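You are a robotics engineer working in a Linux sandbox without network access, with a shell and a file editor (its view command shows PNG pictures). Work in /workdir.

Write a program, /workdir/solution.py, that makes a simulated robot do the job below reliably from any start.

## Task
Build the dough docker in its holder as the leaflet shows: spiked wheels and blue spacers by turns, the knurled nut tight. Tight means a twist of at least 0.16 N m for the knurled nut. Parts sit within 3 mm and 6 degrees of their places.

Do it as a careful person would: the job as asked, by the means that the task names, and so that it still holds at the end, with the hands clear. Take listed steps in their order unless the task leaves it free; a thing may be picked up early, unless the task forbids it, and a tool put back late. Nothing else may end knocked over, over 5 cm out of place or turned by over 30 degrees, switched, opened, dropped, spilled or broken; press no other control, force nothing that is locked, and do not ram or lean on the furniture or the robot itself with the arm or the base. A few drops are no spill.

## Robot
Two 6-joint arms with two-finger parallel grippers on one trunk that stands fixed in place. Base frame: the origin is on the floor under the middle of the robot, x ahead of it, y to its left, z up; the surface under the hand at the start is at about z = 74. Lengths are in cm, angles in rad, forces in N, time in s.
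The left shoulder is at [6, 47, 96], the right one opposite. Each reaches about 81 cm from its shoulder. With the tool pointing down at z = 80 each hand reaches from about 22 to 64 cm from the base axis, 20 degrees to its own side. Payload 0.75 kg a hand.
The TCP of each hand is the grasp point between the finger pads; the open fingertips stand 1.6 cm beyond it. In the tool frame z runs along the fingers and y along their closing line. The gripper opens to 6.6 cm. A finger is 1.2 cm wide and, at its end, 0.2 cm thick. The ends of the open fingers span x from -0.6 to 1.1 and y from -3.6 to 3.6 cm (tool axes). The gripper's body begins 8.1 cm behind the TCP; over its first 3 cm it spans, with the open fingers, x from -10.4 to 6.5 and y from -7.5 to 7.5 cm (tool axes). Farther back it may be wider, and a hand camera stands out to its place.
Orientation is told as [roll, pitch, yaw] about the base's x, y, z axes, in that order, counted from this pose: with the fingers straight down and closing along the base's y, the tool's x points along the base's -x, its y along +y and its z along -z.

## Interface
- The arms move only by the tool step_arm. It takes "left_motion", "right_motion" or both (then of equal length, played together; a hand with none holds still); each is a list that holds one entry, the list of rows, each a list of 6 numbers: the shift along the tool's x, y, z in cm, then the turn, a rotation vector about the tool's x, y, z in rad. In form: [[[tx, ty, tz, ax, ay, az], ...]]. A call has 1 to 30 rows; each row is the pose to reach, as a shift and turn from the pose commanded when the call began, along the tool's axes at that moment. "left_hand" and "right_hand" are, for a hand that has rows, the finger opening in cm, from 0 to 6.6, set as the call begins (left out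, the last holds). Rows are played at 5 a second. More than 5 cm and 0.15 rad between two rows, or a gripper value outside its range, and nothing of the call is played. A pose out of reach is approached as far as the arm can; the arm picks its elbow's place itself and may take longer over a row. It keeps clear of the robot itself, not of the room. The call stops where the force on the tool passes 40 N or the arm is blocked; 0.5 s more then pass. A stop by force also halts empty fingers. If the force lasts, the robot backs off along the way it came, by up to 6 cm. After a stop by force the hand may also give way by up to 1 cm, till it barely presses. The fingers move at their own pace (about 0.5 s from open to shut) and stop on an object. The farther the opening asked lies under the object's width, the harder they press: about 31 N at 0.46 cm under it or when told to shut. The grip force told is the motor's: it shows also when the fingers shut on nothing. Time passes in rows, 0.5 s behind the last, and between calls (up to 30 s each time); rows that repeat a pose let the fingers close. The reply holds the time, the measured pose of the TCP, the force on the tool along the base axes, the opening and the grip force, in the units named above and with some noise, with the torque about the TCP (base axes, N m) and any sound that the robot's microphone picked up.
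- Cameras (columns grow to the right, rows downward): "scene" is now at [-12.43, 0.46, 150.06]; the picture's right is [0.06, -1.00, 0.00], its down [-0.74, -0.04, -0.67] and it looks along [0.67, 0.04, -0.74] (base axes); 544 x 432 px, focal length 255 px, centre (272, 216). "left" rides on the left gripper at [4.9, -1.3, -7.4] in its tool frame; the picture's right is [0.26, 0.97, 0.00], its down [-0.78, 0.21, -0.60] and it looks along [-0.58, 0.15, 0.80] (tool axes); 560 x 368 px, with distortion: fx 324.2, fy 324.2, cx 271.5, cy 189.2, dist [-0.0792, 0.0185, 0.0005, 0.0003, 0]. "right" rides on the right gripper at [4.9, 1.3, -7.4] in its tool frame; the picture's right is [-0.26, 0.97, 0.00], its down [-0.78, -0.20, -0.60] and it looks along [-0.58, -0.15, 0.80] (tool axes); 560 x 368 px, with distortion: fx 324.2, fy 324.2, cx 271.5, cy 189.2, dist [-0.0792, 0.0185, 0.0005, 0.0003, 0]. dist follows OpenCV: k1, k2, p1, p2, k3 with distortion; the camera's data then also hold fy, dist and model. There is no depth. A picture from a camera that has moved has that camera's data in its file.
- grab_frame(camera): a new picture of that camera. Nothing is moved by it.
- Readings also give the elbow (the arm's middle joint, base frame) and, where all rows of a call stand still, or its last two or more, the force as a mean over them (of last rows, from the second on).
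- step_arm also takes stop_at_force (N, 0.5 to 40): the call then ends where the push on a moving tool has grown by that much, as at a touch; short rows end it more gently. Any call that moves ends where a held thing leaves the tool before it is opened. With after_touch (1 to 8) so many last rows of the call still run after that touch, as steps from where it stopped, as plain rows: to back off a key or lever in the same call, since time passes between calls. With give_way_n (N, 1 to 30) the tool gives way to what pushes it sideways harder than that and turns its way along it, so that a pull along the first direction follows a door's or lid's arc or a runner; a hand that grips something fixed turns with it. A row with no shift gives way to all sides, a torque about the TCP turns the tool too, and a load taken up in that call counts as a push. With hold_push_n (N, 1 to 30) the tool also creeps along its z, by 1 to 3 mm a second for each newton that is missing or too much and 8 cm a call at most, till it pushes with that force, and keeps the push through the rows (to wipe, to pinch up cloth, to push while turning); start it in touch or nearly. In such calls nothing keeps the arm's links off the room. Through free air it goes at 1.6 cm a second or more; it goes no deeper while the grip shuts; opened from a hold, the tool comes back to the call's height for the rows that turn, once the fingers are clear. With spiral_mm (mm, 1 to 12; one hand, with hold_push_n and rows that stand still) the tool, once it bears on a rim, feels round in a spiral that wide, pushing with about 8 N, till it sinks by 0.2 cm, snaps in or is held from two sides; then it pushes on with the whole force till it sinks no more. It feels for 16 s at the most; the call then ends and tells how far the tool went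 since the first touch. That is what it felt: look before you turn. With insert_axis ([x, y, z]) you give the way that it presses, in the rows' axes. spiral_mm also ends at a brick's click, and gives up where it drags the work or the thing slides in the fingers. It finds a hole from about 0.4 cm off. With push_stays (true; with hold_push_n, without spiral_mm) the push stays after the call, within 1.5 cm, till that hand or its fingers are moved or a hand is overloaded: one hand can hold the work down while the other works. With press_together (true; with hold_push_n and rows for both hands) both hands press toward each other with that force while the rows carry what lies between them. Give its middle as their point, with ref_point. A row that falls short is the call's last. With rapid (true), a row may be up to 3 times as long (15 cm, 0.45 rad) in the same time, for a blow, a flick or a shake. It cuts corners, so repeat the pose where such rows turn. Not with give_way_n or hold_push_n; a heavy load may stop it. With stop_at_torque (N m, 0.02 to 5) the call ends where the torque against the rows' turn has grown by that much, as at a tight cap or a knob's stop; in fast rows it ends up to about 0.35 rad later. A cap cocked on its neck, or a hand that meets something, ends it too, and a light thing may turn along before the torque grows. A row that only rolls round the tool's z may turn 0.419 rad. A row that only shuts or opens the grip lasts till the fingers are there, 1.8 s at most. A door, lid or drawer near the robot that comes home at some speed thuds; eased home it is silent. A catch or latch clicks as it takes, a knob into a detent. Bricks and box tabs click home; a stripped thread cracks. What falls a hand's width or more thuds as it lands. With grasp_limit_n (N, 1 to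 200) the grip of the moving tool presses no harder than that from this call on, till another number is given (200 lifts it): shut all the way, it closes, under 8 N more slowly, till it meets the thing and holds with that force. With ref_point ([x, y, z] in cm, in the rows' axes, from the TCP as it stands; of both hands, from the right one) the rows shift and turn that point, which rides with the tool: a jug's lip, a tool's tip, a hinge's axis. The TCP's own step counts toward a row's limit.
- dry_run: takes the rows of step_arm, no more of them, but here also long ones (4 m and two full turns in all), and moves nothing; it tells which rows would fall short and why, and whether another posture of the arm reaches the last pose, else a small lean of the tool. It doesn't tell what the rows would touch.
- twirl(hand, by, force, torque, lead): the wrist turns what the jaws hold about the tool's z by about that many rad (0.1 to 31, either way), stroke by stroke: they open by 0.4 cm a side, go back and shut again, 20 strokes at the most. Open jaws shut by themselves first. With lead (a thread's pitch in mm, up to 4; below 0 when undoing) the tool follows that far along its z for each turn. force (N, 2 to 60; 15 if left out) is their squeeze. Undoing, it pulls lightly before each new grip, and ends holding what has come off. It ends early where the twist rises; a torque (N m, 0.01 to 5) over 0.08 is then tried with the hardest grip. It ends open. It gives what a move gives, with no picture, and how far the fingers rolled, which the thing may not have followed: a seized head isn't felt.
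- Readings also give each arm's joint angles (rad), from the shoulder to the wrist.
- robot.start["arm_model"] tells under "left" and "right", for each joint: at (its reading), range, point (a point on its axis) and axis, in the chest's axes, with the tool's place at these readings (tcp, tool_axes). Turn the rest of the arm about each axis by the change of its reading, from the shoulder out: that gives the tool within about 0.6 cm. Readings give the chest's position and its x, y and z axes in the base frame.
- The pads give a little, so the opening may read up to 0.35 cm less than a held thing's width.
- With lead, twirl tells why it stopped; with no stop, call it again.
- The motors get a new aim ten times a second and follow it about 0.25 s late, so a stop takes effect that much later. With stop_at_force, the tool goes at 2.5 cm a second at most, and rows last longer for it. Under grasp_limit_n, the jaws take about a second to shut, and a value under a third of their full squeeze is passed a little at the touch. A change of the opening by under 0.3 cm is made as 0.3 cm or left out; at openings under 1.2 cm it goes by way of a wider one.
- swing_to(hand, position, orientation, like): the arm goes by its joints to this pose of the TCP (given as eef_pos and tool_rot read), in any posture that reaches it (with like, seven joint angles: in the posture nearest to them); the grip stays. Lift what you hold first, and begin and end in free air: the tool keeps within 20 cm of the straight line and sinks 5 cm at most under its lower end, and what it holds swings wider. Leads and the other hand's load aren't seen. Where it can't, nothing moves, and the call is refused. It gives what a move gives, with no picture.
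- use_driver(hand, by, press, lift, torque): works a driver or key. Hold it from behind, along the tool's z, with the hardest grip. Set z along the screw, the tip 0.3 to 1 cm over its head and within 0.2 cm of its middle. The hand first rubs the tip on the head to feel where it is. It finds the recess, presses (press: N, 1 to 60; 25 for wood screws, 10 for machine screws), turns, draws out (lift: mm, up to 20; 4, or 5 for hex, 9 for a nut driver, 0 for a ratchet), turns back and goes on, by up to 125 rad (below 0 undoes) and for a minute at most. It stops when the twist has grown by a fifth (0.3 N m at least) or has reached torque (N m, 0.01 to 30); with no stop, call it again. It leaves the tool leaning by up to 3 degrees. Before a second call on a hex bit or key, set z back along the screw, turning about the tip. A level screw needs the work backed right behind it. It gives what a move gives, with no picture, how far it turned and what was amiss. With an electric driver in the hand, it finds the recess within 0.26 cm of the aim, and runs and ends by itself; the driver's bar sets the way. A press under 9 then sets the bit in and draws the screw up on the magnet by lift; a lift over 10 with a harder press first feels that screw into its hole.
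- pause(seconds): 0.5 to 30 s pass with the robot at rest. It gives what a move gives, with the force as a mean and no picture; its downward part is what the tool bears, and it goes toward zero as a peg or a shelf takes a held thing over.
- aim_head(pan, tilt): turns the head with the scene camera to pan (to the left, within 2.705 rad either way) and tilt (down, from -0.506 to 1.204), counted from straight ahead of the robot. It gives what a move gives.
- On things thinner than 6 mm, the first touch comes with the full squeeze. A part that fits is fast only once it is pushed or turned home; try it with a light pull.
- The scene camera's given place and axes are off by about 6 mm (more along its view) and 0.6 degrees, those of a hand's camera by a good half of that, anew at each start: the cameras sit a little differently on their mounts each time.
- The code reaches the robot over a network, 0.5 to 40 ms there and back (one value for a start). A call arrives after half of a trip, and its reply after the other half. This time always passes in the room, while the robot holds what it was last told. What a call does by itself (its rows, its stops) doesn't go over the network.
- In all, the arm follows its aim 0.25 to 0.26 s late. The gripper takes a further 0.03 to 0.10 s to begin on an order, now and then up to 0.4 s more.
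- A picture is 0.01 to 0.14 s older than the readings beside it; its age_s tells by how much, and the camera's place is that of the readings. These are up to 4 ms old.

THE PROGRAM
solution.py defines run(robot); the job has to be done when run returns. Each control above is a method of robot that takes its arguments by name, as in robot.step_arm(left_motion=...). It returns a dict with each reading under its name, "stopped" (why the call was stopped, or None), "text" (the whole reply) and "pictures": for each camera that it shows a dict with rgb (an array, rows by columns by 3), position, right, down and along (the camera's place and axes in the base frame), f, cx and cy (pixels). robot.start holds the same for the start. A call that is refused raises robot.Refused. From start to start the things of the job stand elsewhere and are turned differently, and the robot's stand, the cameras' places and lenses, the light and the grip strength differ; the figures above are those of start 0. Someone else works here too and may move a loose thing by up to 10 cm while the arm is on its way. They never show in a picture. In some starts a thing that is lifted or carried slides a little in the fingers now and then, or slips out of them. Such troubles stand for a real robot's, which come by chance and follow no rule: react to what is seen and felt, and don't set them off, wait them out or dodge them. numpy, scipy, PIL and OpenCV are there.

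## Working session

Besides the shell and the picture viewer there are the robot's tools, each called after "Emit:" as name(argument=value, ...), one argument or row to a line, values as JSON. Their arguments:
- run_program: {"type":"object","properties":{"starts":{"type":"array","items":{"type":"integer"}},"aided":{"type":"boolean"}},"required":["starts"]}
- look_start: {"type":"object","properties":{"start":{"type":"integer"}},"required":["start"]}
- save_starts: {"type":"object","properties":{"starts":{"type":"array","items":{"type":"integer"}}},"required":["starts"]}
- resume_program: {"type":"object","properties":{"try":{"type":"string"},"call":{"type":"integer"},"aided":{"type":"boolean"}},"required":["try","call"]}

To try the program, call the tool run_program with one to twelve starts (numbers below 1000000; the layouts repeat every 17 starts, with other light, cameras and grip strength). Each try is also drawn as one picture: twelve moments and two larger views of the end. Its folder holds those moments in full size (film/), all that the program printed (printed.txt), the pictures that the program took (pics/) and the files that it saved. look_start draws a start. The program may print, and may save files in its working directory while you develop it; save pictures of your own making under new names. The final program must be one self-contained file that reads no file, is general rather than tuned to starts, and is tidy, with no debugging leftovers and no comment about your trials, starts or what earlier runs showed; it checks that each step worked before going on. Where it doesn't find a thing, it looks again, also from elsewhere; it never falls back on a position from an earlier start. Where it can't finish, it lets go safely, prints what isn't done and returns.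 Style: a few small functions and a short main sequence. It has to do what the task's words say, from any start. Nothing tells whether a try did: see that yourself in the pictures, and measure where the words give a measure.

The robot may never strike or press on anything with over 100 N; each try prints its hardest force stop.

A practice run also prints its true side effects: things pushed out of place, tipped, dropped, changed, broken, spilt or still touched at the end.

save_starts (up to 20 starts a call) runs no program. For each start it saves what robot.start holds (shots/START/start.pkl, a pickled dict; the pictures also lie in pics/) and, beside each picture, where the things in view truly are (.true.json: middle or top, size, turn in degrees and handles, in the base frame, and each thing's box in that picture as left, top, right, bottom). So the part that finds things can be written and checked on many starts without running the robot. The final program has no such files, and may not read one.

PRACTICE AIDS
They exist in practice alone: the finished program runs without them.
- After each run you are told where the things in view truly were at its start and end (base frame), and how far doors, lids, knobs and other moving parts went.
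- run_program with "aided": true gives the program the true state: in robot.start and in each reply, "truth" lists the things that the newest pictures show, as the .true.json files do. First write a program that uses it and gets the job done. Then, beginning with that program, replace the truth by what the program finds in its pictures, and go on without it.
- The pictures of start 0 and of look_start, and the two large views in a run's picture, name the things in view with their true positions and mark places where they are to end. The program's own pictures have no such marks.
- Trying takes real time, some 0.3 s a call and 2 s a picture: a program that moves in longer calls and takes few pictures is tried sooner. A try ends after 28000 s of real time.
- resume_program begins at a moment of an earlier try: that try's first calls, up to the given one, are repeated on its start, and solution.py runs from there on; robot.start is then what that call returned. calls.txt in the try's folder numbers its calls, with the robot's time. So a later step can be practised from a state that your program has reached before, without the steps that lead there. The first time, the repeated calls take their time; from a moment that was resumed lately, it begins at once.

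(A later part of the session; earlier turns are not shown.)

```bash
cd /workdir && cat src/d_arm.py src/e_maps.py
```

```text
# ---------------------------------------------------------------- the arms

UPPER_ARM, FOREARM, HAND = np.array([5.955, 0, 30]), 30.0, 19.98
LOWEST = np.array([-3.0, -1.7, 0.3, -3.0, 0.15, -3.03])
HIGHEST = np.array([3.0, 1.215, 3.05, 3.0, 2.17, 3.03])
SPARE = np.array([0.1, 0.04, 0.33, 0.2, 0.15, 0.1])
OPEN = 6.6
# Balls (x, y, z, radius) that enclose the hand, and a finger whose pad lies at y = 0.
HAND_BALLS = np.array([(0, 5.5, -9.2, 2.4), (0, -5.5, -9.2, 2.4), (0, 0, -10, 3.2), (4.7, 1, -8.6, 2.2),
                       (4.7, -1, -8.6, 2.2), (-6, 0, -12.2, 3), (-10, 0, -12.2, 4.2), (0, 0, -15, 4), (0, 0, -20, 4)])
FINGER_BALLS = np.array([(0.3, 0.1, 1.2, 0.55), (0.25, 0.45, 0.2, 0.9), (0.1, 0.9, -1.6, 1.4),
                         (0, 1.5, -4.2, 2.3), (0, 2, -7, 2.3)])


class Arm:
    """An arm with soft, sticky joints whose readings are off by fixed errors.

    Joints are given as they are read; poses as they truly are.
    """

    def __init__(self, robot, side, errors):
        self.robot, self.side = robot, side
        self.sign = 1 if side == "left" else -1
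        self.shoulder = np.array([6, 47 * self.sign, 96.0])
        self.rest = tool((34, 42 * self.sign, TABLE + 27), np.pi - 0.5 * self.sign)
        self.errors = errors  # of the six joints, then of the camera's mount
        self.sag = np.zeros(6)
        self.held = None  # a thing, with its pose in the tool's axes
        self.read(robot.start)
        self.aim = self.forward(self.joints)
        self.mount = inverse(self.aim) @ camera_pose(robot.start["pictures"][side])
        self.mount[:3, 3] = 4.855, -1.29 * self.sign, -7.385

    def links(self, joints):
        """The poses of the elbow and of the TCP."""
        elbow = shift(*self.shoulder) @ turn(z=joints[0]) @ turn(y=joints[1]) @ shift(*UPPER_ARM) @ turn(y=joints[2])
        wrist = elbow @ shift(z=FOREARM) @ turn(z=joints[3]) @ turn(y=joints[4]) @ turn(z=joints[5])
        return elbow, wrist @ shift(z=HAND)

    def forward(self, joints):
        return self.links(joints)[1]

    def backward(self, pose):
        x, y, z = pose[:3, 3] - HAND * pose[:3, 2] - self.shoulder
        upper, kink = norm(UPPER_ARM), np.arctan2(UPPER_ARM[0], UPPER_ARM[2])
        bend = np.arccos(np.clip((x * x + y * y + z * z - upper ** 2 - FOREARM ** 2) / (2 * upper * FOREARM), -1, 1))
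        pitch = np.arctan2(np.hypot(x, y), z) - np.arctan2(FOREARM * np.sin(bend), upper + FOREARM * np.cos(bend))
        wrist = turn(y=-pitch - bend) @ turn(z=-np.arctan2(y, x)) @ pose
        return np.array([np.arctan2(y, x), pitch - kink, bend + kink, np.arctan2(wrist[1, 2], wrist[0, 2]),
                         np.arccos(np.clip(wrist[2, 2], -1, 1)), np.arctan2(wrist[2, 1], -wrist[2, 0])])

    def joints_for(self, pose):
        return self.backward(pose) - self.errors[:6]

    def reaches(self, pose, spare=1.0):
        joints = self.joints_for(pose)
        return (joints > LOWEST + spare * SPARE).all() and (joints < HIGHEST - spare * SPARE).all()

    def eased(self, pose, point):
        """The pose, leaned about a point toward the shoulder as far as the arm's reach asks."""
        axis = np.cross((0, 0, 1), self.shoulder - point)
        for lean in (0, 0.1, 0.2):
            leaned = shift(*point) @ turn(*lean * axis / norm(axis)) @ shift(*-point) @ pose
            if self.reaches(leaned):
                break
        return leaned

    @property
    def pose(self):
        return self.forward(self.joints + self.errors[:6])

    def camera(self, joints, errors):
        return self.forward(joints + errors[:6]) @ self.mount @ moved(errors[6:])

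    def balls(self, joints, opening=None, bare=False):
        """Balls that enclose the forearm, the hand and, unless bare, its load."""
        elbow, pose = self.links(joints + self.errors[:6])
        finger = FINGER_BALLS + (0, (self.opening if opening is None else opening) / 2, 0, 0)
        hand = np.r_[HAND_BALLS, finger, finger * (1, -1, 1, 1)]
        if self.held and not bare:
            kind = self.held.kind
            load = FRAME_BALLS if kind is FRAME else np.array([(0, 0, kind.thickness / 2, kind.radius)])
            hand = np.r_[hand, np.c_[apply(self.held.pose, load[:, :3]), load[:, 3]]]
        forearm = apply(elbow, [(0, 0, z) for z in (0, 8, 16, 24)])
        return np.r_[np.c_[apply(pose, hand[:, :3]), hand[:, 3]], np.c_[forearm, [4] * 4]]

    def path(self, stops):
        """Joint angles through some stops, as far apart as rows may be."""
        path = [stops[0]]
        for stop in stops[1:]:
            fine = [self.forward(joints) for joints in np.linspace(path[-1], stop, 7)]
            steps = np.array([step_between(*pair) for pair in zip(fine, fine[1:])])
            count = 6 * max(norm(steps[:, :3], axis=1).max() / 4.7, norm(steps[:, 3:], axis=1).max() / 0.14)
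            path += list(np.linspace(path[-1], stop, int(count) + 2)[1:])
        return path

    def steadied(self, joints):
        """Like the given joint angles, but such that a frame that hangs from the fingers stays upright."""
        if not (self.held and self.opening < 1.5 and self.held.kind is FRAME):
            return joints
        frame = self.forward(joints) @ self.held.pose
        steady = self.backward(upright(frame[:3, 3], heading(frame)) @ inverse(self.held.pose))
        return np.clip(np.r_[steady[:5], joints[5]], LOWEST, HIGHEST)

    def read(self, reply):
        pose = shift(*reply[self.side + "_eef_pos"])
        pose[:3, :3] = Rotation.from_euler("xyz", reply[self.side + "_tool_rot"]).as_matrix()
        self.joints = self.backward(pose @ turn(y=np.pi))
        self.opening = reply[self.side + "_opening"]
        self.twist = reply[self.side + "_torque"][2]
        self.stopped = reply.get("stopped") or ""

    def look(self):
        picture = self.robot.grab_frame(camera=self.side)["pictures"][self.side]
        return View(picture, self.camera(self.joints, self.errors))

    def friction(self, joints):
        """How far the aim must lead each joint to move it."""
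        reach = norm(self.forward(joints)[:2, 3] - self.shoulder[:2])
        return np.array([4, 2 + 0.15 * reach, 4.5, 1.5, 1.5, 4]) / 1000

    def play(self, aims, opening=None, **options):
        """Plays the aims as rows; tells whether all were played."""
        for first in range(0, len(aims), 30):
            rows = aims[first:first + 30]
            call = {self.side + "_motion": [[step_between(self.aim, pose).tolist() for pose in rows]]}
            if opening is not None:
                call[self.side + "_hand"] = float(opening)
            reply = self.robot.step_arm(**call, **options)
            self.read(reply)
            short = self.stopped or "out of reach" in reply["text"]
            if "measured one" in self.stopped:
                self.aim = self.forward(self.joints)
            else:
                self.aim = self.forward(self.joints - self.sag) if short or "hold_push_n" in options else rows[-1]
            if self.held and self.opening < 0.4:
                self.let_go(OPEN)
                raise Unfinished(f"something slipped out of the {self.side} hand")
            if short:
                return False
        return True

    def grip(self, opening, **options):
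        self.play([self.aim] * 4, opening, **options)

    def let_go(self, opening):
        self.held = None
        self.grip(opening)

    def roll(self, angle, opening=None, pace=0.41, **options):
        """Turns the last joint alone to an angle."""
        by = angle - self.backward(self.aim)[5]
        steps = np.linspace(0, by, int(abs(by) / pace) + 2)
        return self.play([self.aim @ turn(z=step) for step in steps], opening, **options)

    def follow(self, path, opening=None, free=True):
        """Moves through a list of joint angles, leading each joint by its friction.

        In free air, what is left of the lag is taken as the sag of the joints.
        """
        aims, before = [self.aim], self.joints
        for joints in np.clip(path, LOWEST, HIGHEST):
            way = np.sign(joints - before) * (abs(joints - before) > 0.0008)
            lead, before = way * self.friction(joints), joints
            aim = self.forward(joints - self.sag + lead)
            step = step_between(aims[-1], aim)
            aims += [aim] if norm(step[:3]) < 4.9 and norm(step[3:]) < 0.147 else line(aims[-1], aim, 4.5)
        played = self.play(aims[1:] + aims[-1:], opening)
        if played and free:
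            self.sag += (self.joints - joints) * abs(way)
        return played

    def slide(self, goal, opening=None, free=True, pitch=1.5):
        """Moves straight to a pose."""
        return self.follow([self.joints_for(pose) for pose in line(self.pose, goal, pitch)], opening, free)

    def miss(self, goal):
        step = step_between(self.pose, goal)
        return max(norm(step[:3]), 6 * norm(step[3:]))

    def settle(self, goal, within=0.1, tries=4):
        """Moves straight to a pose and corrects till the readings show that it is there."""
        for _ in range(tries):
            if self.miss(goal) < within:
                return True
            self.slide(goal)
        return self.miss(goal) < within

    def sink(self, goal):
        """Comes slowly down to a pose; tells how high over it the hand stays."""
        self.slide(goal, free=False, pitch=0.7)
        return self.pose[2, 3] - goal[2, 3]

    def land(self, goal):
        """As sink, but aims lower for as long as that brings the hand nearer."""
        high, lower = np.inf, 0
        for _ in range(3):
            before, high = high, self.sink(lifted(goal, -lower)) - lower
            if high < 0.15 or high > before - 0.1:
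                break
            lower += min(high, 0.6)
        return high


# ---------------------------------------------------------------- the table from above

CELL, CORNER = 0.25, np.array([12.0, -62.0])
GRID = np.moveaxis(np.mgrid[:300, :496], 0, 2) * CELL + CORNER


def cell(point):
    return tuple(np.clip(np.round((np.asarray(point)[..., :2] - CORNER) / CELL).astype(int),
                         0, np.array(GRID.shape[:2]) - 1).T)


def disc(radius):
    size = 2 * int(radius / CELL) + 1
    return cv2.getStructuringElement(cv2.MORPH_ELLIPSE, (size, size))


class Overhead:
    """A view laid out just over the table, as shares of the colours that things have."""

    def __init__(self, view):
        pixels = view.project(np.dstack([GRID, np.full(GRID.shape[:2], TABLE + 1)]))
        self.seen = sample(1 - view.hidden, pixels) > 0
        light, green, blue = cv2.split(sample(view.colour, pixels))
        smooth = cv2.blur(green, (9, 9)) - 0.3 * cv2.blur(abs(blue), (9, 9))
        self.colours = np.zeros((5, *light.shape), np.float32)
        self.table = self.light = np.zeros_like(self.seen)
        if self.seen.sum() < 100:
            return
        table = self.seen & (smooth >= np.percentile(smooth[self.seen], 75))
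        other = np.clip((np.median(green[table]) - green - 0.025) / 0.05, 0, 1)
        blue = blue - np.median(blue[table])
        around = cv2.medianBlur(np.clip(light * 40, 0, 255).astype(np.uint8), 41) / 40
        self.colours[BLUE] = np.clip((blue - 0.15) / 0.2, 0, 1)
        self.colours[WOOD] = np.clip((-blue - 0.3) / 0.2, 0, 1)
        grey = other * (1 - self.colours[BLUE]) * (1 - self.colours[WOOD])
        self.colours[DARK] = other * np.clip((np.percentile(light[table], 90) + 0.1 - light) / 0.2, 0, 1)
        self.colours[STEEL] = grey * np.clip((light - around + 0.5) / 0.3, 0, 1)
        self.colours[CREAM] = grey * np.clip((light - around) / 0.15, 0, 1)
        self.table = self.seen & (other < 0.5) & (self.colours[BLUE] < 0.5)
        self.light = self.seen & ~self.table & (light > np.median(light[table]) - 0.1)

    def matches(self, kind, least):
        """The places where the kind's patches show, and not around them: (score, pose), best first."""
        reach = int(max(norm(patch[:, :2], axis=1).max() for patch in sum(kind.patches.values(), [])) / CELL) + 8
        coarse = 2 if reach > 30 else 1
        shrink = lambda image: cv2.blur(np.float32(image), (coarse, coarse))[::coarse, ::coarse]
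        images = {colour: shrink(self.colours[colour] * self.seen) for colour in kind.patches}
        scores = np.zeros((len(kind.turns), *shrink(self.seen).shape), np.float32)
        for score, yaw in zip(scores, kind.turns):
            for colour, patches in kind.patches.items():
                shape = np.zeros((2 * reach + 1,) * 2, np.uint8)
                for patch in patches:
                    corners = apply(turn(z=yaw), patch)[:, 1::-1] / CELL + reach
                    cv2.fillConvexPoly(shape, cv2.convexHull(np.int32(corners * 16)), 1, shift=4)
                around = cv2.dilate(shape, disc(1.3)) - cv2.dilate(shape, disc(0.3))
                kernel = shrink(shape) / shrink(shape).sum() - shrink(around) / shrink(around).sum()
                score += cv2.filter2D(images[colour], -1, kernel, borderType=cv2.BORDER_CONSTANT) / len(images)
        best = scores.max(0)
        peaks = np.argwhere((best > least) & (best == cv2.dilate(best, disc(max(kind.radius, 1.5)))))
        found = [(best[i, j], upright([*GRID[i * coarse, j * coarse], TABLE], kind.turns[scores[:, i, j].argmax()]))
                 for i, j in peaks]
        return sorted(found, key=lambda match: -match[0])

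    def share(self, pose, inner, outer):
        """How much of a band round a place is seen to be bare table."""
        distance = norm(GRID - pose[:2, 3], axis=2)
        return self.table[(distance >= inner) & (distance < outer)].mean()
```

```bash
cd /workdir && cat src/f_bench.py src/g_survey.py
```

```text
# ---------------------------------------------------------------- the bench and what lies on it

# A way to do something: the poses that an arm goes through, and the width of what it grips.
Option = namedtuple("Option", "cost arm poses width", defaults=(None,))
YAWS = np.radians(range(0, 360, 15))
ROBOT_BASE = Obstacle(shift(-33, 0, 0), (50, 70), 0, 84.0)
ON_TABLE = np.array([1, 1, 0.05, 0.005, 0.005, 0.2])


def footprint(thing):
    """What a thing that lies or stands on the table keeps a hand away from."""
    if thing.kind is HOLDER:
        return [Obstacle(thing.pose, (12.5, 5), 0, TABLE + 1),
                Obstacle(thing.pose @ SOCKET, (0, 0), RING_RADIUS, TABLE + RING_TOP),
                Obstacle(thing.pose @ shift(7.2), (1.25, 2.2), 0, TABLE + 10.9)]
    if thing.kind.radius:
        return [Obstacle(thing.pose, (0, 0), thing.kind.radius, TABLE + thing.kind.thickness)]
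    boxes = [(solid.corners.min(0), solid.corners.max(0)) for solid in thing.kind.solids]
    return [Obstacle(thing.pose @ shift(*(low + high) / 2), (high - low)[:2] / 2, 0, TABLE + high[2])
            for low, high in boxes]


def gap(obstacle, points):
    """How far points lie beside an obstacle."""
    flat = (points[..., :2] - obstacle.pose[:2, 3]) @ obstacle.pose[:2, :2]
    beyond = abs(flat) - obstacle.half
    return norm(np.maximum(beyond, 0), axis=-1) + np.minimum(beyond.max(-1), 0) - obstacle.radius


def overlaps(thing, others, margin=0.0):
    """Whether a thing's outline comes within a margin of any of the others."""
    corners = apply(thing.pose, np.vstack([solid.corners for solid in thing.kind.solids]))
    return any(gap(obstacle, corners).min() < margin for other in others for obstacle in footprint(other))


def likeness(joints, postures, falloff):
    """A cost for being near any of some postures."""
    return sum(3 * np.exp(-falloff * norm(joints - posture)) for posture in postures)


def wide(width):
    """The opening with which to come at a thing."""
    return min(OPEN, width + 1.8)


class Bench:
    """Both arms, what is known of the table, and how to get about over it."""

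    def __init__(self, robot):
        self.robot = robot
        self.state = np.zeros(27)  # the errors of both arms, then the holder's x, y and yaw
        self.doubt = np.diag(np.r_[([0.02] * 3 + [0.05] * 3 + [0.3] * 3 + [0.004] * 3) * 2, 5, 5, 0.3] ** 2)
        self.left, self.right = Arm(robot, "left", self.state[:12]), Arm(robot, "right", self.state[12:24])
        self.arms = [self.left, self.right]
        self.holder = None
        self.things = []
        self.built = []
        self.bare = np.zeros(GRID.shape[:2], bool)
        self.seen = np.zeros(GRID.shape[:2], bool)
        self.room = 50 - GRID[..., 0]  # how far each place is from the leaflet
        self.shunned = []  # postures in which the present step went wrong
        self.chance = np.random.default_rng(0)

    @property
    def seat(self):
        return self.holder.pose @ SEAT

    def free_arms(self, point):
        """The arms that hold nothing, the nearest to a point first."""
        return sorted((arm for arm in self.arms if not arm.held), key=lambda arm: norm(arm.shoulder - point))

    def loose(self):
        """How many things of each name should be lying on the table."""
        return (Counter(kind.name for kind in ORDER[len(self.built):])
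                - Counter(arm.held.kind.name for arm in self.arms if arm.held))

    def lying(self, kind):
        return [thing for thing in self.things if thing.kind.name == kind.name]

    def frame_is_out(self):
        """Whether the frame is known to lie on the table or to be in a hand."""
        return bool(self.lying(FRAME)) or any(arm.held and arm.held.kind is FRAME for arm in self.arms)

    def inside(self, points):
        """How far points lie within the table top, as far as it has been seen."""
        top = np.zeros(self.bare.shape, np.uint8)
        cv2.fillConvexPoly(top, cv2.convexHull(cv2.findNonZero(cv2.erode(np.uint8(self.bare), disc(1)))), 1)
        return cv2.distanceTransform(top, cv2.DIST_L2, 5)[cell(points)] * CELL

    def other(self, arm):
        return self.right if arm is self.left else self.left

    def obstacles(self, but=()):
        """All that stands in a hand's way but the given things; the holder's fork and the handle in it always do."""
        obstacles = [ROBOT_BASE] + [part for thing in self.things if thing not in but for part in footprint(thing)]
        if self.holder:
            plate, socket, fork = footprint(self.holder)
            if not self.frame_is_out():
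                socket = socket._replace(radius=WHEEL.radius, top=self.seat[2, 3])
                obstacles.append(Obstacle(self.holder.pose @ shift(4), (7, 0), 1.3, TABLE + 11.4))
            obstacles += [fork] + [plate, socket] * (self.holder not in but)
        return obstacles

    def clearance(self, balls, obstacles, others):
        """The least gap between some balls and the obstacles, the leaflet or the other arm's balls."""
        centres, radii = balls[:, :3], balls[:, 3]
        height = centres[:, 2] - TABLE
        beside = np.array([gap(obstacle, centres) for obstacle in obstacles] + [self.room[cell(centres)] + 0.25 * height])
        above = centres[:, 2] - np.array([obstacle.top for obstacle in obstacles] + [TABLE + 27])[:, None]
        gaps = np.hypot(np.maximum(beside, 0), np.maximum(above, 0)) + np.minimum(np.maximum(beside, above), 0)
        apart = norm(centres[:, None] - others[:, :3], axis=2) - others[:, 3]
        return (np.minimum(gaps.min(0), apart.min(1)) - radii).min()

    def choose(self, options, but=()):
        """The cheapest option whose poses are all in reach and clear once an empty other hand is parked, or None."""
        obstacles, ranked = self.obstacles(but), []
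        for option in options:
            arm = option.arm
            if all(arm.reaches(pose) for pose in option.poses):
                path = [arm.joints_for(pose) for pose in option.poses]
                strain = np.maximum(0, 3 - np.minimum(path - LOWEST, HIGHEST - np.array(path)) / SPARE).max(0).sum()
                effort = 0.3 * abs(path[0] - arm.joints).max() + 0.3 * strain + likeness(path[0], self.shunned, 2)
                ranked.append((option.cost + effort, option, path))
        best, least = None, np.inf
        for cost, option, path in sorted(ranked, key=lambda entry: entry[0]):
            if cost < least:
                balls = np.vstack([option.arm.balls(joints, option.width and wide(option.width)) for joints in path])
                other = self.other(option.arm)
                others = other.balls(other.joints if other.held else other.joints_for(other.rest), bare=other.held in but)
                room = self.clearance(balls, obstacles, others)
                cost += 2 * max(0, 1.2 - room)
                if room > 0 and cost < least:
                    best, least = option._replace(cost=cost), cost
        return best

    def route(self, arm, goal):
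        """Joint angles that lead to a pose without touching anything, by a detour if need be."""
        obstacles = self.obstacles() + [Obstacle(np.eye(4), (200, 200), 0, TABLE)]
        start, end, rest = arm.joints, arm.joints_for(goal), arm.joints_for(arm.rest)
        others = self.other(arm).balls(self.other(arm).joints)
        at_ends = min(self.clearance(arm.balls(joints), obstacles, others) for joints in (start, end))
        lifts = [np.array([0, -lift, 0, 0, 0, 0]) for lift in (0.12, 0.25, 0.4, 0.6)]
        back = arm.joints_for(arm.pose @ shift(z=-8))
        asides = self.chance.normal(0, 0.3, (40, 6))
        detours = ([[]] + [stops for lift in lifts for stops in ([(start + end) / 2 + lift], [start + lift, end + lift])]
                   + [[back, end + lift] for lift in lifts] + [[start + lift, rest, end + lift] for lift in lifts]
                   + [[(start + end) / 2 + aside] for aside in asides])
        tried = []
        for stops in detours:
            path = arm.path(np.clip([start, *stops, end], LOWEST, HIGHEST))
            path = arm.path([start, *map(arm.steadied, path[1:-1]), path[-1]])
            checked = path[1:] + [(one + two) / 2 for one, two in zip(path, path[1:])]
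            tried.append((self.clearance(np.vstack([arm.balls(joints) for joints in checked]), obstacles, others), path[1:]))
            if tried[-1][0] >= min(2.5, at_ends - 0.3):
                break
        room, path = max(tried, key=lambda entry: entry[0])
        if room < min(0.7, at_ends - 0.5):
            raise Unfinished(f"no free way for the {arm.side} arm")
        return path

    def travel(self, arm, goal, opening=None):
        """Takes a hand through free air to a pose, first parking the other if it is empty."""
        if goal is not arm.rest and not self.other(arm).held:
            self.park(self.other(arm))
        for _ in range(3):
            if arm.follow(self.route(arm, goal), opening):
                return
        raise Unfinished(f"the {arm.side} arm was stopped on its way")

    def park(self, arm):
        if arm.miss(arm.rest) > 5:
            self.travel(arm, arm.rest)

    def look(self, arm):
        """A picture by a hand's camera, with the fingers marked as hiding what is behind them."""
        view = arm.look()
        view.hide(finger_solids(arm.opening), arm.pose)
        return view

    def work(self):
        """The solids of the holder and of what stands in it."""
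        stack = [Solid(lathed((2.8, COLLAR), (2.8, 0)))] * (len(self.built) > 1)
        return HOLDER.solids + placed(SEAT, FRAME.solids + stack) * bool(self.built)

    def find_holder(self, view, spread):
        """The holder's pose by its plate; what stands on the plate tells which way round it is."""
        solids, fits = self.work(), []
        starts = [pose @ turn(z=yaw) @ shift(along) for _, pose in Overhead(view).matches(HOLDER, 0.3)[:2]
                  for yaw in (0, np.pi) for along in (0, -1.2, 1.2)]
        for start in starts + ([self.holder.pose] if self.holder else []):
            fit = view.fit(solids, start, spread, (14, 10, 7, 5, 3, 2))
            rest = view.fit([Solid(PLATE)] + solids[1:], fit.pose, [0.03] * 3 + [0.001] * 3, (2,))
            fits.append(fit._replace(support=(fit.support + rest.support) / 2))
        return best_of(fits)

    def hide_known(self, view):
        """Marks what the robot, the holder and the work in it hide in a view."""
        view.hide([Solid(block((15, 17.5), (y, y + 10), (TABLE + 3, 83.5))) for y in range(-70, 70, 10)], np.eye(4))
        view.hide(self.work(), self.holder.pose)

    def note(self, view):
        """Enters the loose things that a view shows, and drops those that have left their place."""
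        self.hide_known(view)
        overhead, found = Overhead(view), [self.holder]
        for group in [LYING_FRAMES] * ("frame" in self.loose()) + [[WHEEL], [SPACER], [NUT]]:
            matches = [(score, Thing(kind, pose)) for kind in group for score, pose in overhead.matches(kind, 0.35)[:9]]
            for score, thing in sorted(matches, key=lambda match: -match[0]):
                kind, pose = thing.kind, thing.pose
                if self.room[cell(pose[:3, 3])] < 1 or overlaps(thing, found, -0.3):
                    continue
                fit = view.fit(kind.solids, pose, ON_TABLE, (5, 3, 2))
                if fit.support > (0.7 if kind.radius else 0.55):
                    found.append(Thing(kind, fit.pose))
                elif score > 0.6 and (not kind.radius or overhead.share(pose, kind.radius + 0.8, kind.radius + 1.4) > 0.9):
                    found.append(thing)
        self.things = found[1:] + [
            old for old in self.things
            if not overlaps(old, [new for new in found if new.kind.name == old.kind.name], 0.5 if old.kind.radius else 50)
            and overhead.share(old.pose, 0, (old.kind.radius or 4) + 1) < 0.97]
        self.bare[overhead.seen] = overhead.table[overhead.seen]
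        self.seen |= cv2.erode(np.uint8(overhead.seen), disc(2)) > 0

    def viewpoints(self, arm, point, distance, slant=0.0):
        """Poses from which the camera sees a point in front of the fingers, best at some slant."""
        sight = arm.mount[:3, 3] + distance * np.array([-np.sin(0.43), 0, np.cos(0.43)])
        poses = [(abs(abs(lean - 0.43) - slant), tool(point, yaw, lean) @ shift(*-sight))
                 for yaw in YAWS for lean in (-0.45, -0.2, 0.1, 0.4, 0.7, 0.95)]
        return [Option(cost, arm, [pose]) for cost, pose in poses if (pose @ arm.mount)[0, 3] > 23]

    def look_at(self, point, distance, slant=0.0):
        """Looks at a point with the free hand that is best placed for it, if any is."""
        option = self.choose([one for arm in self.free_arms(point) for one in self.viewpoints(arm, point, distance, slant)])
        if option:
            self.travel(option.arm, option.poses[0], OPEN)
        return option and self.look(option.arm)

    def learn(self, predict, seen, noise):
        """Kalman update of the state by a pose seen in a camera's axes; refuses a wild one."""
        state = self.state.copy()
        for _ in range(3):
            expected = predict(state)
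            slopes = np.array([step_between(expected, predict(state + 1e-5 * unit)) for unit in np.eye(27)]).T / 1e-5
            miss = step_between(expected, seen) + slopes @ (state - self.state)
            weight = inverse(slopes @ self.doubt @ slopes.T + noise)
            gain = self.doubt @ slopes.T @ weight
            state = self.state + gain @ miss
        if miss @ weight @ miss > 40:
            return False
        self.state[:] = state
        self.doubt -= gain @ slopes @ self.doubt
        return True

    def errors_in(self, state, arm):
        return state[:12] if arm is self.left else state[12:24]

    def learn_mount(self, arm):
        """Finds how the camera sits on its mount, from the outline of the fingers."""
        view = arm.look()
        fits = [view.fit(finger_solids(arm.opening), arm.pose @ shift(*offset), [0.4] * 3 + [0.008] * 3, (24, 16, 10, 6, 3, 2))
                for offset in block(*[(-0.3, 0, 0.3)] * 3)]
        fit = best_of(fits)
        return fit.support > 0.85 and self.learn(
            lambda state: inverse(arm.mount @ moved(self.errors_in(state, arm)[6:])), inverse(view.pose) @ fit.pose,
            fit.covariance + np.diag([0.01] * 3 + [0.004] * 3) ** 2)

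    def learn_from_holder(self, arm, view):
        """Learns the arm's errors and the holder's place from a view of the holder."""
        fit = self.find_holder(view, [1.5] * 3 + [0.06] * 3)
        fit = fit.support > 0.6 and view.fit(self.work(), fit.pose, [3] * 3 + [0.1] * 3, (4, 3, 2))
        if not fit or fit.support < 0.7 or np.trace(fit.covariance[:3, :3]) > 0.1:
            return False

        def predict(state):
            camera = arm.camera(arm.joints, self.errors_in(state, arm))
            return inverse(camera) @ upright((*state[24:26], TABLE), state[26])

        seen, noise = inverse(view.pose) @ fit.pose, fit.covariance + np.diag([0.12] * 3 + [0.003] * 3) ** 2
        if not self.learn(predict, seen, noise):
            self.holder_moved(fit.pose)
            if not self.learn(predict, seen, noise):
                return False
        view.pose = arm.camera(arm.joints, arm.errors)
        self.holder = Thing(HOLDER, upright((*self.state[24:26], TABLE), self.state[26]))
        return True

    def holder_moved(self, pose):
        self.holder = Thing(HOLDER, pose)
        self.state[24:] = *pose[:2, 3], heading(pose)
        self.doubt[24:], self.doubt[:, 24:] = 0, 0
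        self.doubt[24:, 24:] = np.diag([5, 5, 0.3]) ** 2


# ---------------------------------------------------------------- getting to know the bench

def learn_mounts(bench):
    """Looks at each hand's fingers against the table, from its rest or from further in."""
    for arm in bench.arms:
        for inward in (0, 8, 16):
            bench.travel(arm, shift(y=-inward * arm.sign) @ arm.rest, OPEN)
            if bench.learn_mount(arm):
                break


def head_view(bench):
    for arm in bench.arms:
        bench.park(arm)
    picture = bench.robot.grab_frame(camera="scene")["pictures"]["scene"]
    return View(picture, camera_pose(picture))


def find_leaflet(bench, view):
    """Keeps the hands from the wide light patches in the far half of the table."""
    light = np.uint8(Overhead(view).light & (GRID[..., 0] > 45) & (abs(GRID[..., 1]) < 45))
    light = cv2.morphologyEx(light, cv2.MORPH_OPEN, disc(0.5))
    outlines = cv2.findContours(light, cv2.RETR_EXTERNAL, cv2.CHAIN_APPROX_SIMPLE)[0]
    free = np.ones_like(light)
    for outline in outlines:
        if cv2.contourArea(outline) * CELL ** 2 > 80:
            cv2.fillConvexPoly(free, cv2.convexHull(outline), 0)
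    outside, inside = (cv2.distanceTransform(side, cv2.DIST_L2, 5) * CELL for side in (free, 1 - free))
    bench.room = np.minimum(outside, 50) - inside


def locate_holder(bench):
    """Finds the holder with the head's camera, turning the head if need be; gives that view."""
    for pan, tilt in ((0, 0.9), (0.15, 1.0), (-0.15, 0.8), (0, 0.7)):
        view = head_view(bench)
        fit = bench.find_holder(view, [2, 2, 0.3, 0.01, 0.01, 0.1])
        if fit.support > 0.5:
            bench.holder_moved(upright((*fit.pose[:2, 3], TABLE), heading(fit.pose)))
            return view
        bench.robot.aim_head(pan=pan, tilt=tilt)
    raise Unfinished("the holder is not to be seen")


def calibrate(bench, arm, count):
    """Learns an arm's errors and the holder's place from some views of the holder, in unlike postures."""
    used, failed = [], 0
    while len(used) - failed < count:
        option = bench.choose([one._replace(cost=one.cost + likeness(arm.joints_for(one.poses[0]), used, 1))
                               for one in bench.viewpoints(arm, bench.holder.pose[:3, 3], 33)])
        if option is None or failed == 5:
            raise Unfinished(f"the {arm.side} camera does not find the holder")
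        bench.travel(arm, option.poses[0], OPEN)
        used.append(arm.joints)
        view = bench.look(arm)
        if bench.learn_from_holder(arm, view):
            bench.note(view)
        elif (failed := failed + 1) % 2 == 0:
            locate_holder(bench)


def search(bench):
    """Looks over the table, where it is least seen, till all the loose things are known; tells whether they are."""
    def complete():
        return not bench.loose() - Counter(thing.kind.name for thing in bench.things)

    area = (GRID[..., 0] > 18) & (GRID[..., 0] < 72) & (abs(GRID[..., 1]) < 52) & (bench.room > 1)
    area &= gap(footprint(bench.holder)[0], GRID) > 3
    for distance in (30, 26):
        while not complete():
            unseen = cv2.blur(np.float32(area & ~bench.seen), (61, 61)) * (area & ~bench.seen)
            unseen /= 1 + (GRID[..., 1] / 30) ** 2
            if unseen.max() < 0.02:
                break
            spot = GRID.reshape(-1, 2)[unseen.argmax()]
            view = bench.look_at(np.r_[spot, TABLE], distance)
            if view:
                bench.note(view)
            bench.seen |= norm(GRID - spot, axis=2) < 6
        bench.seen[:] = False
    return complete()


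def survey(bench):
    learn_mounts(bench)
    view = locate_holder(bench)
    find_leaflet(bench, view)
    bench.note(view)
    for arm in bench.arms:
        calibrate(bench, arm, 3)
    search(bench)
```

```bash
cd /workdir && cat src/h_pick.py src/i_holder.py
```

```text
# ---------------------------------------------------------------- picking up and putting down

PAD_X, HOVER = 0.3, shift(z=-4.5)
LEANS = (0, 0.2, 0.45, 0.65, -0.3)
FAR_LEANS = (0, 0.3, -0.3, 0.6, -0.6, -0.75, -0.9)


def table_grip(point, yaw, lean, pad_x=PAD_X):
    """The tool pose whose pads lie over a point of the table, with the fingertips just clear of it."""
    height = 0.12 + 0.5 * abs(np.sin(lean)) + 0.55 * np.cos(lean)
    return tool(point + (0, 0, height), yaw, lean) @ shift(-pad_x, 0, -1.1)


def part_grips(thing, ways):
    """The grips on a round part for some (cost, arm, lean); on a wheel each finger lies between two spikes."""
    yaws = heading(thing.pose) + (YAWS[1::2] if thing.kind is WHEEL else YAWS)
    return [Option(cost, arm, [grip @ HOVER, grip], 2 * thing.kind.radius)
            for cost, arm, lean in ways for yaw in yaws for grip in [table_grip(thing.pose[:3, 3], yaw, lean)]]


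def withdraw(arm, width):
    """Lets go and backs out along the fingers."""
    arm.let_go(wide(width))
    arm.slide(arm.pose @ HOVER)


def shut_on(arm, width, **options):
    """Shuts the fingers; unless they meet that width, the hand backs out again."""
    arm.grip(0, **options)
    if not width - 0.55 < arm.opening < width + 0.2:
        withdraw(arm, width)
        raise Unfinished("the fingers did not get hold")


def take(arm, grip, width):
    for short in (2.8, 1.6):
        arm.slide(grip @ shift(z=-short), wide(width))
    arm.land(grip)
    shut_on(arm, width)


def measure(bench, arm, thing):
    """Looks at a thing from close by and gives it as it lies now."""
    view = bench.look(arm)
    bench.note(view)
    near = [(norm(other.pose[:2, 3] - thing.pose[:2, 3]), other) for other in bench.things
            if other.kind.name == thing.kind.name]
    distance, found = min(near, key=lambda entry: entry[0], default=(np.inf, None))
    if distance < 3:
        fit = view.seek(found.kind.solids, found.pose, [0.6, 0.6, 0.4, 0.005, 0.005, 0.1], 1.0, (8, 5, 3, 2))
        if fit.support > (0.65 if found.kind.radius else 0.45):
            found.pose = fit.pose
            return found
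        bench.things.remove(found)
    raise Unfinished(f"the {thing.kind.name} is not where it was")


def easiest(bench, things, grips):
    """Of some things, the one that has the best of all grips(thing), or None."""
    found = [(option.cost, thing) for thing in things if (option := bench.choose(grips(thing), but=[thing]))]
    return min(found, key=lambda entry: entry[0], default=(0, None))[1]


def pick(bench, thing, grips):
    """Takes a thing up by the best of grips(thing), each a pose to look from and one to grip at; gives the arm."""
    for _ in range(3):
        option = thing and bench.choose(grips(thing), but=[thing])
        if option is None:
            break
        arm = option.arm
        bench.travel(arm, option.poses[0], OPEN)
        thing = measure(bench, arm, thing)
        option = bench.choose([one for one in grips(thing) if one.arm is arm and arm.miss(one.poses[0]) < 2.5], [thing])
        if option:
            take(arm, option.poses[1], option.width)
            bench.things.remove(thing)
            pose = inverse(arm.pose) @ thing.pose
            arm.held = Thing(thing.kind, pose) if thing.kind.radius else Thing(FRAME, pose @ thing.kind.lying)
            arm.slide(lifted(arm.pose, 5))
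            return arm
    raise Unfinished("found no way to grip the next thing")


def put_down(bench, arm, toward, avoid=()):
    """Lays what a hand holds on a free spot of the table, well in reach of the arm toward."""
    kind, held = arm.held.kind, arm.held.pose
    spots = GRID[::12, ::12].reshape(-1, 2)
    obstacles = bench.obstacles() + [footprint(thing)[0] for thing in avoid]
    room = np.min([gap(obstacle, spots) for obstacle in obstacles] + [bench.room[cell(spots)] - 4], axis=0)
    free = np.minimum(room, bench.inside(spots)) > (kind.radius or 8) + 3
    costs = 0.3 * np.maximum(norm(spots - toward.shoulder[:2], axis=1) - 52, 0) + 0.05 * norm(spots - arm.pose[:2, 3], axis=1)
    costs += 0.5 * np.maximum(29 - spots[:, 0], 0)
    rests = [np.eye(4)] if kind.radius else [frame.lying for frame in LYING_FRAMES] + [shift(-8, 0, -FOOT)]
    poses = [(cost, upright((*spot, TABLE), yaw) @ rest @ inverse(held))
             for cost, spot in zip(costs[free], spots[free]) for yaw in YAWS[::2] for rest in rests]
    option = bench.choose([Option(cost, arm, [lifted(pose, 5), lifted(pose, 2)]) for cost, pose in poses if pose[2, 2] < -0.6])
    if option is None:
        raise Unfinished(f"no free spot for the {kind.name}")
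    bench.travel(arm, option.poses[0])
    arm.land(lifted(option.poses[0], -4.9))
    place = arm.pose @ held
    withdraw(arm, arm.opening)
    if kind is FRAME:
        kind = max(LYING_FRAMES, key=lambda frame: (place @ inverse(frame.lying))[2, 2])
        place = place @ inverse(kind.lying)
    bench.things.append(Thing(kind, upright((*place[:2, 3], TABLE), heading(place))))


def move_part(bench, things, toward=None, avoid=()):
    """Carries one of some round parts to a better spot, with whichever hand can."""
    def grips(thing):
        return part_grips(thing, [(abs(lean), arm, lean) for arm in bench.arms if not arm.held for lean in FAR_LEANS])

    arm = pick(bench, easiest(bench, things, grips), grips)
    put_down(bench, arm, toward or arm, avoid)


# ---------------------------------------------------------------- bringing the holder in reach

# The tool's poses, in the frame's axes, for holding the axle's top with the closing line along the handle.
# They lean such that the hand's camera sees the frame's foot.
TOP_GRIPS = [tool((0, 0, -2.3), yaw, 0.2) @ shift(-PAD_X, 0, -0.3) for yaw in (np.pi / 2, -np.pi / 2)]


def straight_down(arm, point, roll=0.0):
    """The tool pose that points down at a point with the last joint at roll."""
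    way = point - arm.shoulder
    pose = tool(point, np.arctan2(way[1], way[0]) + np.pi)
    return pose @ turn(z=roll - arm.joints_for(pose)[5])


def top_grips(bench, arm, seat, spare=1.0):
    """The grips by which an arm can set the frame on a seat, with the back of the hand clear of the leaflet."""
    return [grip for grip in TOP_GRIPS if bench.room[cell(apply(seat @ grip, HAND_BALLS[6, :3]))] > -2
            and arm.reaches(seat @ grip, spare) and arm.reaches(lifted(seat @ grip, 5), spare)]


def suits(bench, taker, holder, spare):
    """Whether, with the holder there, one arm can set the frame in and either arm can turn the nut."""
    seat = holder @ SEAT
    return top_grips(bench, taker, seat, spare) and any(
        arm.reaches(straight_down(arm, seat[:3, 3] + (0, 0, 1.8)), spare) for arm in bench.arms)


def trail(holder, way, length):
    """The holder on its way when it is pulled by its ring: it swings round as a trailer of some length does."""
    count, poses = int(norm(way) / 2) + 1, [holder @ SOCKET]
    for _ in range(count):
        front = poses[-1][:3, 3] + way / count
        tail = apply(poses[-1], (length, 0, 0)) - front
        poses.append(upright(front, np.arctan2(tail[1], tail[0])))
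    return [Thing(HOLDER, pose @ inverse(SOCKET)) for pose in poses[1:]]


def plan_pull(bench, taker):
    """The least troublesome pull that makes the holder suit: its way, its sweep, and the things in that."""
    plans, socket = [], (bench.holder.pose @ SOCKET)[:3, 3]
    for way in block(range(-30, 11, 2), range(-24, 25, 2), [0]):
        trails = [trail(bench.holder.pose, way, length) for length in (16, 40)]
        if all(suits(bench, taker, holders[-1].pose, 1.8) for holders in trails):
            sweep = sum(trails, [])
            corners = np.vstack([apply(holder.pose, PLATE) for holder in sweep])
            margin = min(bench.room[cell(corners)].min(), bench.inside(corners).min(), gap(ROBOT_BASE, corners).min() - 3)
            blockers = [thing for thing in bench.things if overlaps(thing, sweep, 0.7)]
            shoulders = np.array([arm.shoulder[:2] for arm in bench.arms if norm(socket + way - arm.shoulder) < 69])
            relays = sum(norm(shoulders - thing.pose[:2, 3], axis=1).min() > 66 for thing in bench.things if thing.kind.radius)
            cost = norm(way) + 5 * relays + sum(6 if thing.kind.radius else 40 for thing in blockers) + 20 * max(0, 2 - margin)
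            plans.append((cost, way, sweep, blockers))
    if not plans:
        raise Unfinished("the holder cannot be brought in reach")
    return min(plans, key=lambda plan: plan[0])[1:]


def ring_grips(bench, way):
    """Ways to take the holder by its ring and pull it, best along the closing line."""
    point = (bench.holder.pose @ SOCKET)[:3, 3] + (0, 0, 1.3)
    grips = [(abs(lean) + 2 * abs(np.cos(yaw - np.arctan2(way[1], way[0]))), table_grip(point, yaw, lean))
             for yaw in YAWS for lean in FAR_LEANS]
    return [Option(cost, arm, [grip @ shift(z=-9), grip, shift(*way) @ grip], 2 * RING_RADIUS)
            for cost, grip in grips for arm in bench.free_arms(point)]


def pull(bench, way):
    """Pulls the holder some way by its ring, taking some weight off it, and finds it again."""
    option = bench.choose(ring_grips(bench, way), but=[bench.holder])
    if option is None:
        raise Unfinished("no way to grip the holder")
    arm, (hover, grip, _) = option.arm, option.poses
    bench.travel(arm, hover, OPEN)
    fit = bench.look(arm).seek(HOLDER.solids, bench.holder.pose, [0.6, 0.6, 0.4, 0.01, 0.01, 0.03], 1.0)
    if fit.support < 0.55:
        raise Unfinished("the holder is not where it was")
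    grip = shift(*(fit.pose @ SOCKET - bench.holder.pose @ SOCKET)[:3, 3]) @ grip
    take(arm, grip, option.width)
    start, gone, lead = lifted(arm.pose, 2), 0 * way, 2 * way / norm(way)
    for _ in range(3):
        poses = line(shift(*gone) @ start, shift(*way + lead) @ start, 0.7)
        free = arm.follow([arm.joints_for(pose) for pose in poses], free=False)
        gone = (arm.pose - start)[:3, 3] * (1, 1, 0)
        if not free or norm(way - gone) < 1:
            break
        lead += (way - gone) / max(1, norm(way - gone) / 2)
    arm.slide(shift(*gone) @ lifted(start, -2), free=False)
    withdraw(arm, option.width)
    bench.holder_moved(trail(bench.holder.pose, gone, 20)[-1].pose)
    calibrate(bench, arm, 1)


def bring_holder(bench, taker):
    """Pulls the holder to where the arms can do their work, first clearing its way."""
    for _ in range(12):
        if suits(bench, taker, bench.holder.pose, 1.25):
            return
        way, sweep, blockers = plan_pull(bench, taker)
        if any(thing.kind.radius for thing in blockers):
            move_part(bench, [thing for thing in blockers if thing.kind.radius], avoid=sweep)
        else:
            pull(bench, way / np.ceil(norm(way) / 10))
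    raise Unfinished("the holder did not come in reach")
```

```bash
cd /workdir && cat src/j_tip.py src/k_frame.py src/l_thread.py
```

```text
# ---------------------------------------------------------------- finding the axle's tip

def beside(arm, pose, tip):
    """Two poses, turned as a given one, in which the camera sees the tip on either side of the fingers."""
    seen = apply(inverse(pose), tip)
    return [arm.eased(pose @ shift(*seen - (x, y * arm.sign, 5.6)), tip) for x, y in ((1.5, 4.7), (0.5, -4.6))]


def tip_rays(view, guess, reach):
    """Where a view shows an even grey disc with edges along the thread's outline: (score, way from the camera)."""
    colour = view.colour * np.float32((1, 4, 1))
    slope = (cv2.Sobel(colour, -1, 1, 0) + 1j * cv2.Sobel(colour, -1, 0, 1)) / 8
    power = (abs(slope) ** 2).sum(2)
    grain = (slope ** 2).sum(2) / (power + 0.012 ** 2)
    layers = np.float32(np.dstack([grain.real, grain.imag, power / (power + 0.012 ** 2), view.colour[..., 2]]))
    steps = np.linspace(-reach, reach, 171)
    points = guess + block(steps, steps, [0])
    pixels = view.project(points)

    def around(pattern):
        return sample(layers, pixels[:, None] + view.project(pattern) - view.project(guess))

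    face = around(guess + np.r_[ring(0.17, 0, 12), ring(0.08, 0, 6)]).mean(1)
    score = -0.45 * face[:, 2] - np.maximum(abs(face[:, 3]) - 0.2, 0)
    for corners in (lathed((0.39, -1.3), (0.39, -0.1), (0.29, 0)), ring(0.29, 0)):
        outline, _, normals = view.outline(guess + corners)
        upper = outline[:, 2] > guess[2] - 1.29
        found = around(outline[upper])
        score += ((found[..., 0] - 1j * found[..., 1]) * (normals[upper] @ (1, 1j)) ** 2).real.mean(1) / 2
    score = np.float32(score * (sample(view.hidden, pixels[None])[0] == 0)).reshape(171, 171)
    peaks = np.flatnonzero((score > 0.15) & (score == cv2.dilate(score, np.ones((15, 15)))))
    return [(score.flat[peak], points[peak] - view.pose[:3, 3]) for peak in peaks]


def find_tip(views, guess, reach):
    """The point near a guess where the rays of two views best meet on the axle's end, and their score."""
    cameras, best = np.array([view.pose[:3, 3] for view in views]), (guess, 0.0)
    for pair in product(*[tip_rays(view, guess, reach) for view in views]):
        scores, rays = map(np.array, zip(*pair))
        lengths = np.linalg.lstsq(rays.T * (1, -1), cameras[1] - cameras[0], rcond=None)[0]
        ends = cameras + lengths[:, None] * rays
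        score = scores.mean() - 0.4 * norm(ends[0] - ends[1]) ** 2 - 0.5 * ((ends[:, 2].mean() - guess[2]) / reach) ** 2
        if score > best[1]:
            best = ends.mean(0), score
    return best


def sight_tip(bench, arm, poses, guess, reach=2.0):
    """Looks at the tip from two poses beside it; gives its place and the last view."""
    bench.travel(arm, poses[0])
    views = [bench.look(arm)]
    arm.slide(poses[1], pitch=3)
    views.append(bench.look(arm))
    tip, score = find_tip(views, guess, reach)
    if score < 0.3:
        raise Unfinished("the axle's tip is not where it should be")
    return tip, views[1]


# ---------------------------------------------------------------- the frame

HANDLE_WIDTH, AXLE_WIDTH = 2.6, 1.0


def handle_grips(thing, arm):
    """Ways to take the lying frame by the near end of its handle."""
    frame = thing.pose @ thing.kind.lying
    point = np.r_[apply(frame, (9.9, 0, HANDLE_Z))[:2], thing.pose[2, 3]]
    grips = [(abs(lean) + flip, table_grip(point, heading(frame) + flip * np.pi, lean))
             for lean in (-0.7, -0.5, -0.25, 0, 0.25, 0.5) for flip in (0, 1)]
    return [Option(cost, arm, [grip @ shift(z=-9), grip], HANDLE_WIDTH) for cost, grip in grips]


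def hold_out(bench, giver, grips):
    """Turns the frame upright where the other hand can take it by one of the grips."""
    taker, options = bench.other(giver), []
    for point in block((34, 41), (-9, 0, 9), (TABLE + 24, TABLE + 29)):
        for yaw in YAWS:
            for tilt in (0, -0.3, 0.3):
                frame = upright(point, yaw) @ turn(x=tilt)
                pose = frame @ inverse(giver.held.pose)
                if giver.reaches(pose) and any(
                        all(taker.reaches(stop, 1.5) for stop in [frame @ grip] + beside(taker, frame @ grip, point))
                        for grip in grips):
                    options.append(Option(10 * abs(tilt), giver, [pose, pose @ HOVER @ HOVER]))
    option = bench.choose(options)
    if option is None:
        raise Unfinished("no place to hand the frame over")
    bench.travel(giver, option.poses[0])


def hand_over(bench, giver):
    """Passes the frame from the hand that has its handle to the other, which takes the top of its axle."""
    taker = bench.other(giver)
    grips = top_grips(bench, taker, bench.seat)
    hold_out(bench, giver, grips)
    frame = giver.pose @ giver.held.pose
    option = bench.choose([Option(0, taker, beside(taker, frame @ grip, frame[:3, 3]) + [frame @ grip], AXLE_WIDTH)
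                           for grip in grips], [giver.held])
    if option is None:
        raise Unfinished("no way to take the frame by its axle")
    tip, _ = sight_tip(bench, taker, option.poses, frame[:3, 3], 3.5)
    error = shift(*tip - frame[:3, 3])
    taker.slide(error @ option.poses[2] @ HOVER)
    take(taker, error @ option.poses[2], AXLE_WIDTH)
    taker.held = Thing(FRAME, inverse(taker.pose) @ error @ frame)
    withdraw(giver, OPEN)
    giver.slide(giver.pose @ HOVER)


def sight_frame(bench, arm):
    """The poses of the frame in the hand and of its seat, from one picture by that hand."""
    view, pinch = arm.look(), arm.pose @ arm.held.pose @ PINCH
    frame = best_of(view.fit(FRAME_FROM_ABOVE, pinch @ turn(x=tilt) @ turn(z=yaw) @ shift(z=drop),
                             [0.08, 0.25, 0.3, 0.05, 0.012, 0.1], (12, 8, 5, 3, 2))
                    for tilt, yaw, drop in block(np.linspace(-0.24, 0.24, 7), np.linspace(-0.3, 0.3, 5), (0, -0.7)))
    view.hide(FRAME.solids, frame.pose @ inverse(PINCH), 2)
    view.hide(finger_solids(arm.opening), arm.pose)
    holder = view.seek(HOLDER.solids, bench.holder.pose, [0.5, 0.5, 0.15, 0.01, 0.01, 0.02], 0.8)
    if frame.support < 0.55 or holder.support < 0.6:
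        raise Unfinished("the frame is not to be seen over the holder")
    socket = apply(holder.pose @ SOCKET, (0, 0, RING_TOP))
    return (inverse(arm.pose) @ frame.pose @ inverse(PINCH),
            upright(socket, heading(holder.pose)) @ shift(z=-RING_TOP) @ inverse(SOCKET) @ SEAT)


def is_seated(bench, arm):
    """Whether the foot of the frame in a hand is seen to be down in the socket."""
    with suppress(Unfinished):
        held, seat = sight_frame(bench, arm)
        foot = apply(inverse(seat) @ arm.pose @ held, (0, 0, FOOT))
        return norm(foot[:2]) < 0.5 and foot[2] < FOOT + 0.75
    return False


def insert(bench, arm):
    """Sets the frame's foot on the socket's rim at a slant, and sweeps it across till it drops in."""
    def at(along, high, slant=0.0, aside=0.0):
        side = np.sign(apply(inverse(seat), arm.shoulder)[0])
        return seat @ shift(side * along, aside, FOOT + high) @ turn(y=side * slant) @ shift(z=-FOOT) @ inverse(held)

    held, seat = arm.held.pose, bench.seat
    nearer = (arm.shoulder - seat[:3, 3]) * (1, 1, 0)
    bench.travel(arm, shift(*5 * nearer / norm(nearer)) @ at(0, 10.5))
    for aside in (0, 0, 0.15, -0.15, 0, 0.25, -0.25):
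        for _ in range(4):
            held, seat = sight_frame(bench, arm)
            if arm.miss(at(3, 5)) < 0.7:
                break
            arm.slide(at(3, 5))
        for high in (3.6, 2.9, 2.3):
            arm.slide(at(-0.45, high, 0.06, aside))
        for along, high, slant, pitch in ((-0.45, 1, 0.06, 0.7), (0.9, 0.7, 0.06, 0.25), (0, 0.1, 0, 0.25)):
            arm.slide(at(along, high, slant, aside), free=False, pitch=pitch)
        if is_seated(bench, arm):
            return
        arm.slide(at(0, 4), free=False)
        arm.slide(at(3, 5))
    raise Unfinished("the frame's foot did not go into the socket")


def set_frame(bench):
    """Takes the frame up by its handle, hands it over, sets it in the holder and sees that it stands there."""
    if bench.frame_is_out():
        holding = next((arm for arm in bench.arms if arm.held), None)
        if holding and holding.held.kind is not FRAME:
            put_down(bench, holding, holding)
            holding = None
        if holding:
            giver = holding if holding.opening > 1.5 * AXLE_WIDTH else bench.other(holding)
        else:
            giver = bench.free_arms(bench.lying(FRAME)[0].pose[:3, 3])[0]
        taker = bench.other(giver)
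        bring_holder(bench, taker)
        if not holding:
            pick(bench, next(iter(bench.lying(FRAME)), None), lambda thing: handle_grips(thing, giver))
        if giver.held:
            hand_over(bench, giver)
        insert(bench, taker)
        withdraw(taker, AXLE_WIDTH)
    tip = bench.seat[:3, 3]
    option = bench.choose([Option(0, arm, beside(arm, tool(tip, yaw, 0.4), tip))
                           for arm in bench.arms for yaw in YAWS])
    if option is None:
        raise Unfinished("no arm reaches the axle")
    sight_tip(bench, option.arm, option.poses, tip)
    bench.built.append(FRAME)


# ---------------------------------------------------------------- wheels and spacers

def over_axle(bench, arm, held):
    """The best way to hold a part level at the axle: two poses beside the tip, then on it and down the axle."""
    tip = bench.seat[:3, 3]
    poses = [upright(tip, yaw) @ inverse(held) for yaw in YAWS]
    return bench.choose([Option(0, arm, beside(arm, pose, tip) + [pose, lifted(pose, -5)]) for pose in poses], [bench.holder])


def fetch(bench, kind):
    """Has a hand hold a part of this kind such that it can put it on the axle; gives that arm."""
    def grips(thing):
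        return part_grips(thing, ways)

    for arm in bench.arms:
        if arm.held:
            return arm
    ways = [(onward.cost + 2 * abs(lean - (0 if kind is NUT else 0.4)), arm, lean) for arm in bench.arms for lean in LEANS
            if (onward := over_axle(bench, arm, inverse(table_grip(np.zeros(3), 0, lean))))]
    if not ways:
        raise Unfinished("no arm reaches the axle")
    if not easiest(bench, bench.lying(kind), grips):
        move_part(bench, bench.lying(kind), min(ways, key=lambda way: way[0])[1])
    return pick(bench, easiest(bench, bench.lying(kind), grips), grips)


def bring_over(bench, arm):
    """Brings the held part just over the tip; gives the pose that sets the part on it."""
    option = over_axle(bench, arm, arm.held.pose)
    if option is None:
        raise Unfinished(f"no way to hold the {arm.held.kind.name} over the axle")
    tip, view = sight_tip(bench, arm, option.poses, bench.seat[:3, 3])
    fit = view.seek(arm.held.kind.solids, arm.pose @ arm.held.pose, [0.3] * 3 + [0.03, 0.03, 0.1], 0.4, (16, 10, 6, 3, 2))
    if fit.support < 0.55:
        raise Unfinished(f"the {arm.held.kind.name} is not to be seen in the hand")
    arm.held.pose = inverse(arm.pose) @ fit.pose
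    goal = shift(*tip - (option.poses[2] @ arm.held.pose)[:3, 3]) @ option.poses[2]
    for height in (1.7, 1.1, 0.6):
        arm.slide(lifted(goal, height), pitch=2.5)
    return goal


def tops_stack(bench, view, kind, height):
    """Whether a view shows blue on top of the stack for a spacer, and a light face for a wheel."""
    pixels = view.project(apply(bench.seat, [ring(radius, height) for radius in (0.7, 1.0, 1.3)]))
    light, _, blue = cv2.split(sample(view.colour, pixels))
    if np.mean(blue > 0.4) > 0.12:
        return kind is SPACER
    return kind is WHEEL and np.median(light[2]) > np.median(view.colour[..., 0]) - 0.2


def thread_part(bench):
    """Guides the next part down the axle, lets it drop the rest of the way, and sees that it lies on top."""
    kind = ORDER[len(bench.built)]
    top = COLLAR + sum(part.thickness for part in bench.built)
    arm = fetch(bench, kind)
    goal = bring_over(bench, arm)
    for depth in (1, 2.5, min(5, -top - 0.5)):
        if arm.sink(lifted(goal, -depth)) > 0.6:
            arm.slide(lifted(goal, 3))
            raise Unfinished(f"the {kind.name} did not slide onto the axle")
    arm.let_go(wide(2 * kind.radius))
    arm.slide(lifted(goal, 4))
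    top += kind.thickness
    views = (bench.look_at(apply(bench.seat, (0, 0, top)), 15 - top, slant) for slant in (0.3, 0.6, 0))
    if not any(view and tops_stack(bench, view, kind, top) for view in views) and search(bench):
        raise Unfinished(f"the {kind.name} is not on the axle")
    bench.built.append(kind)
```

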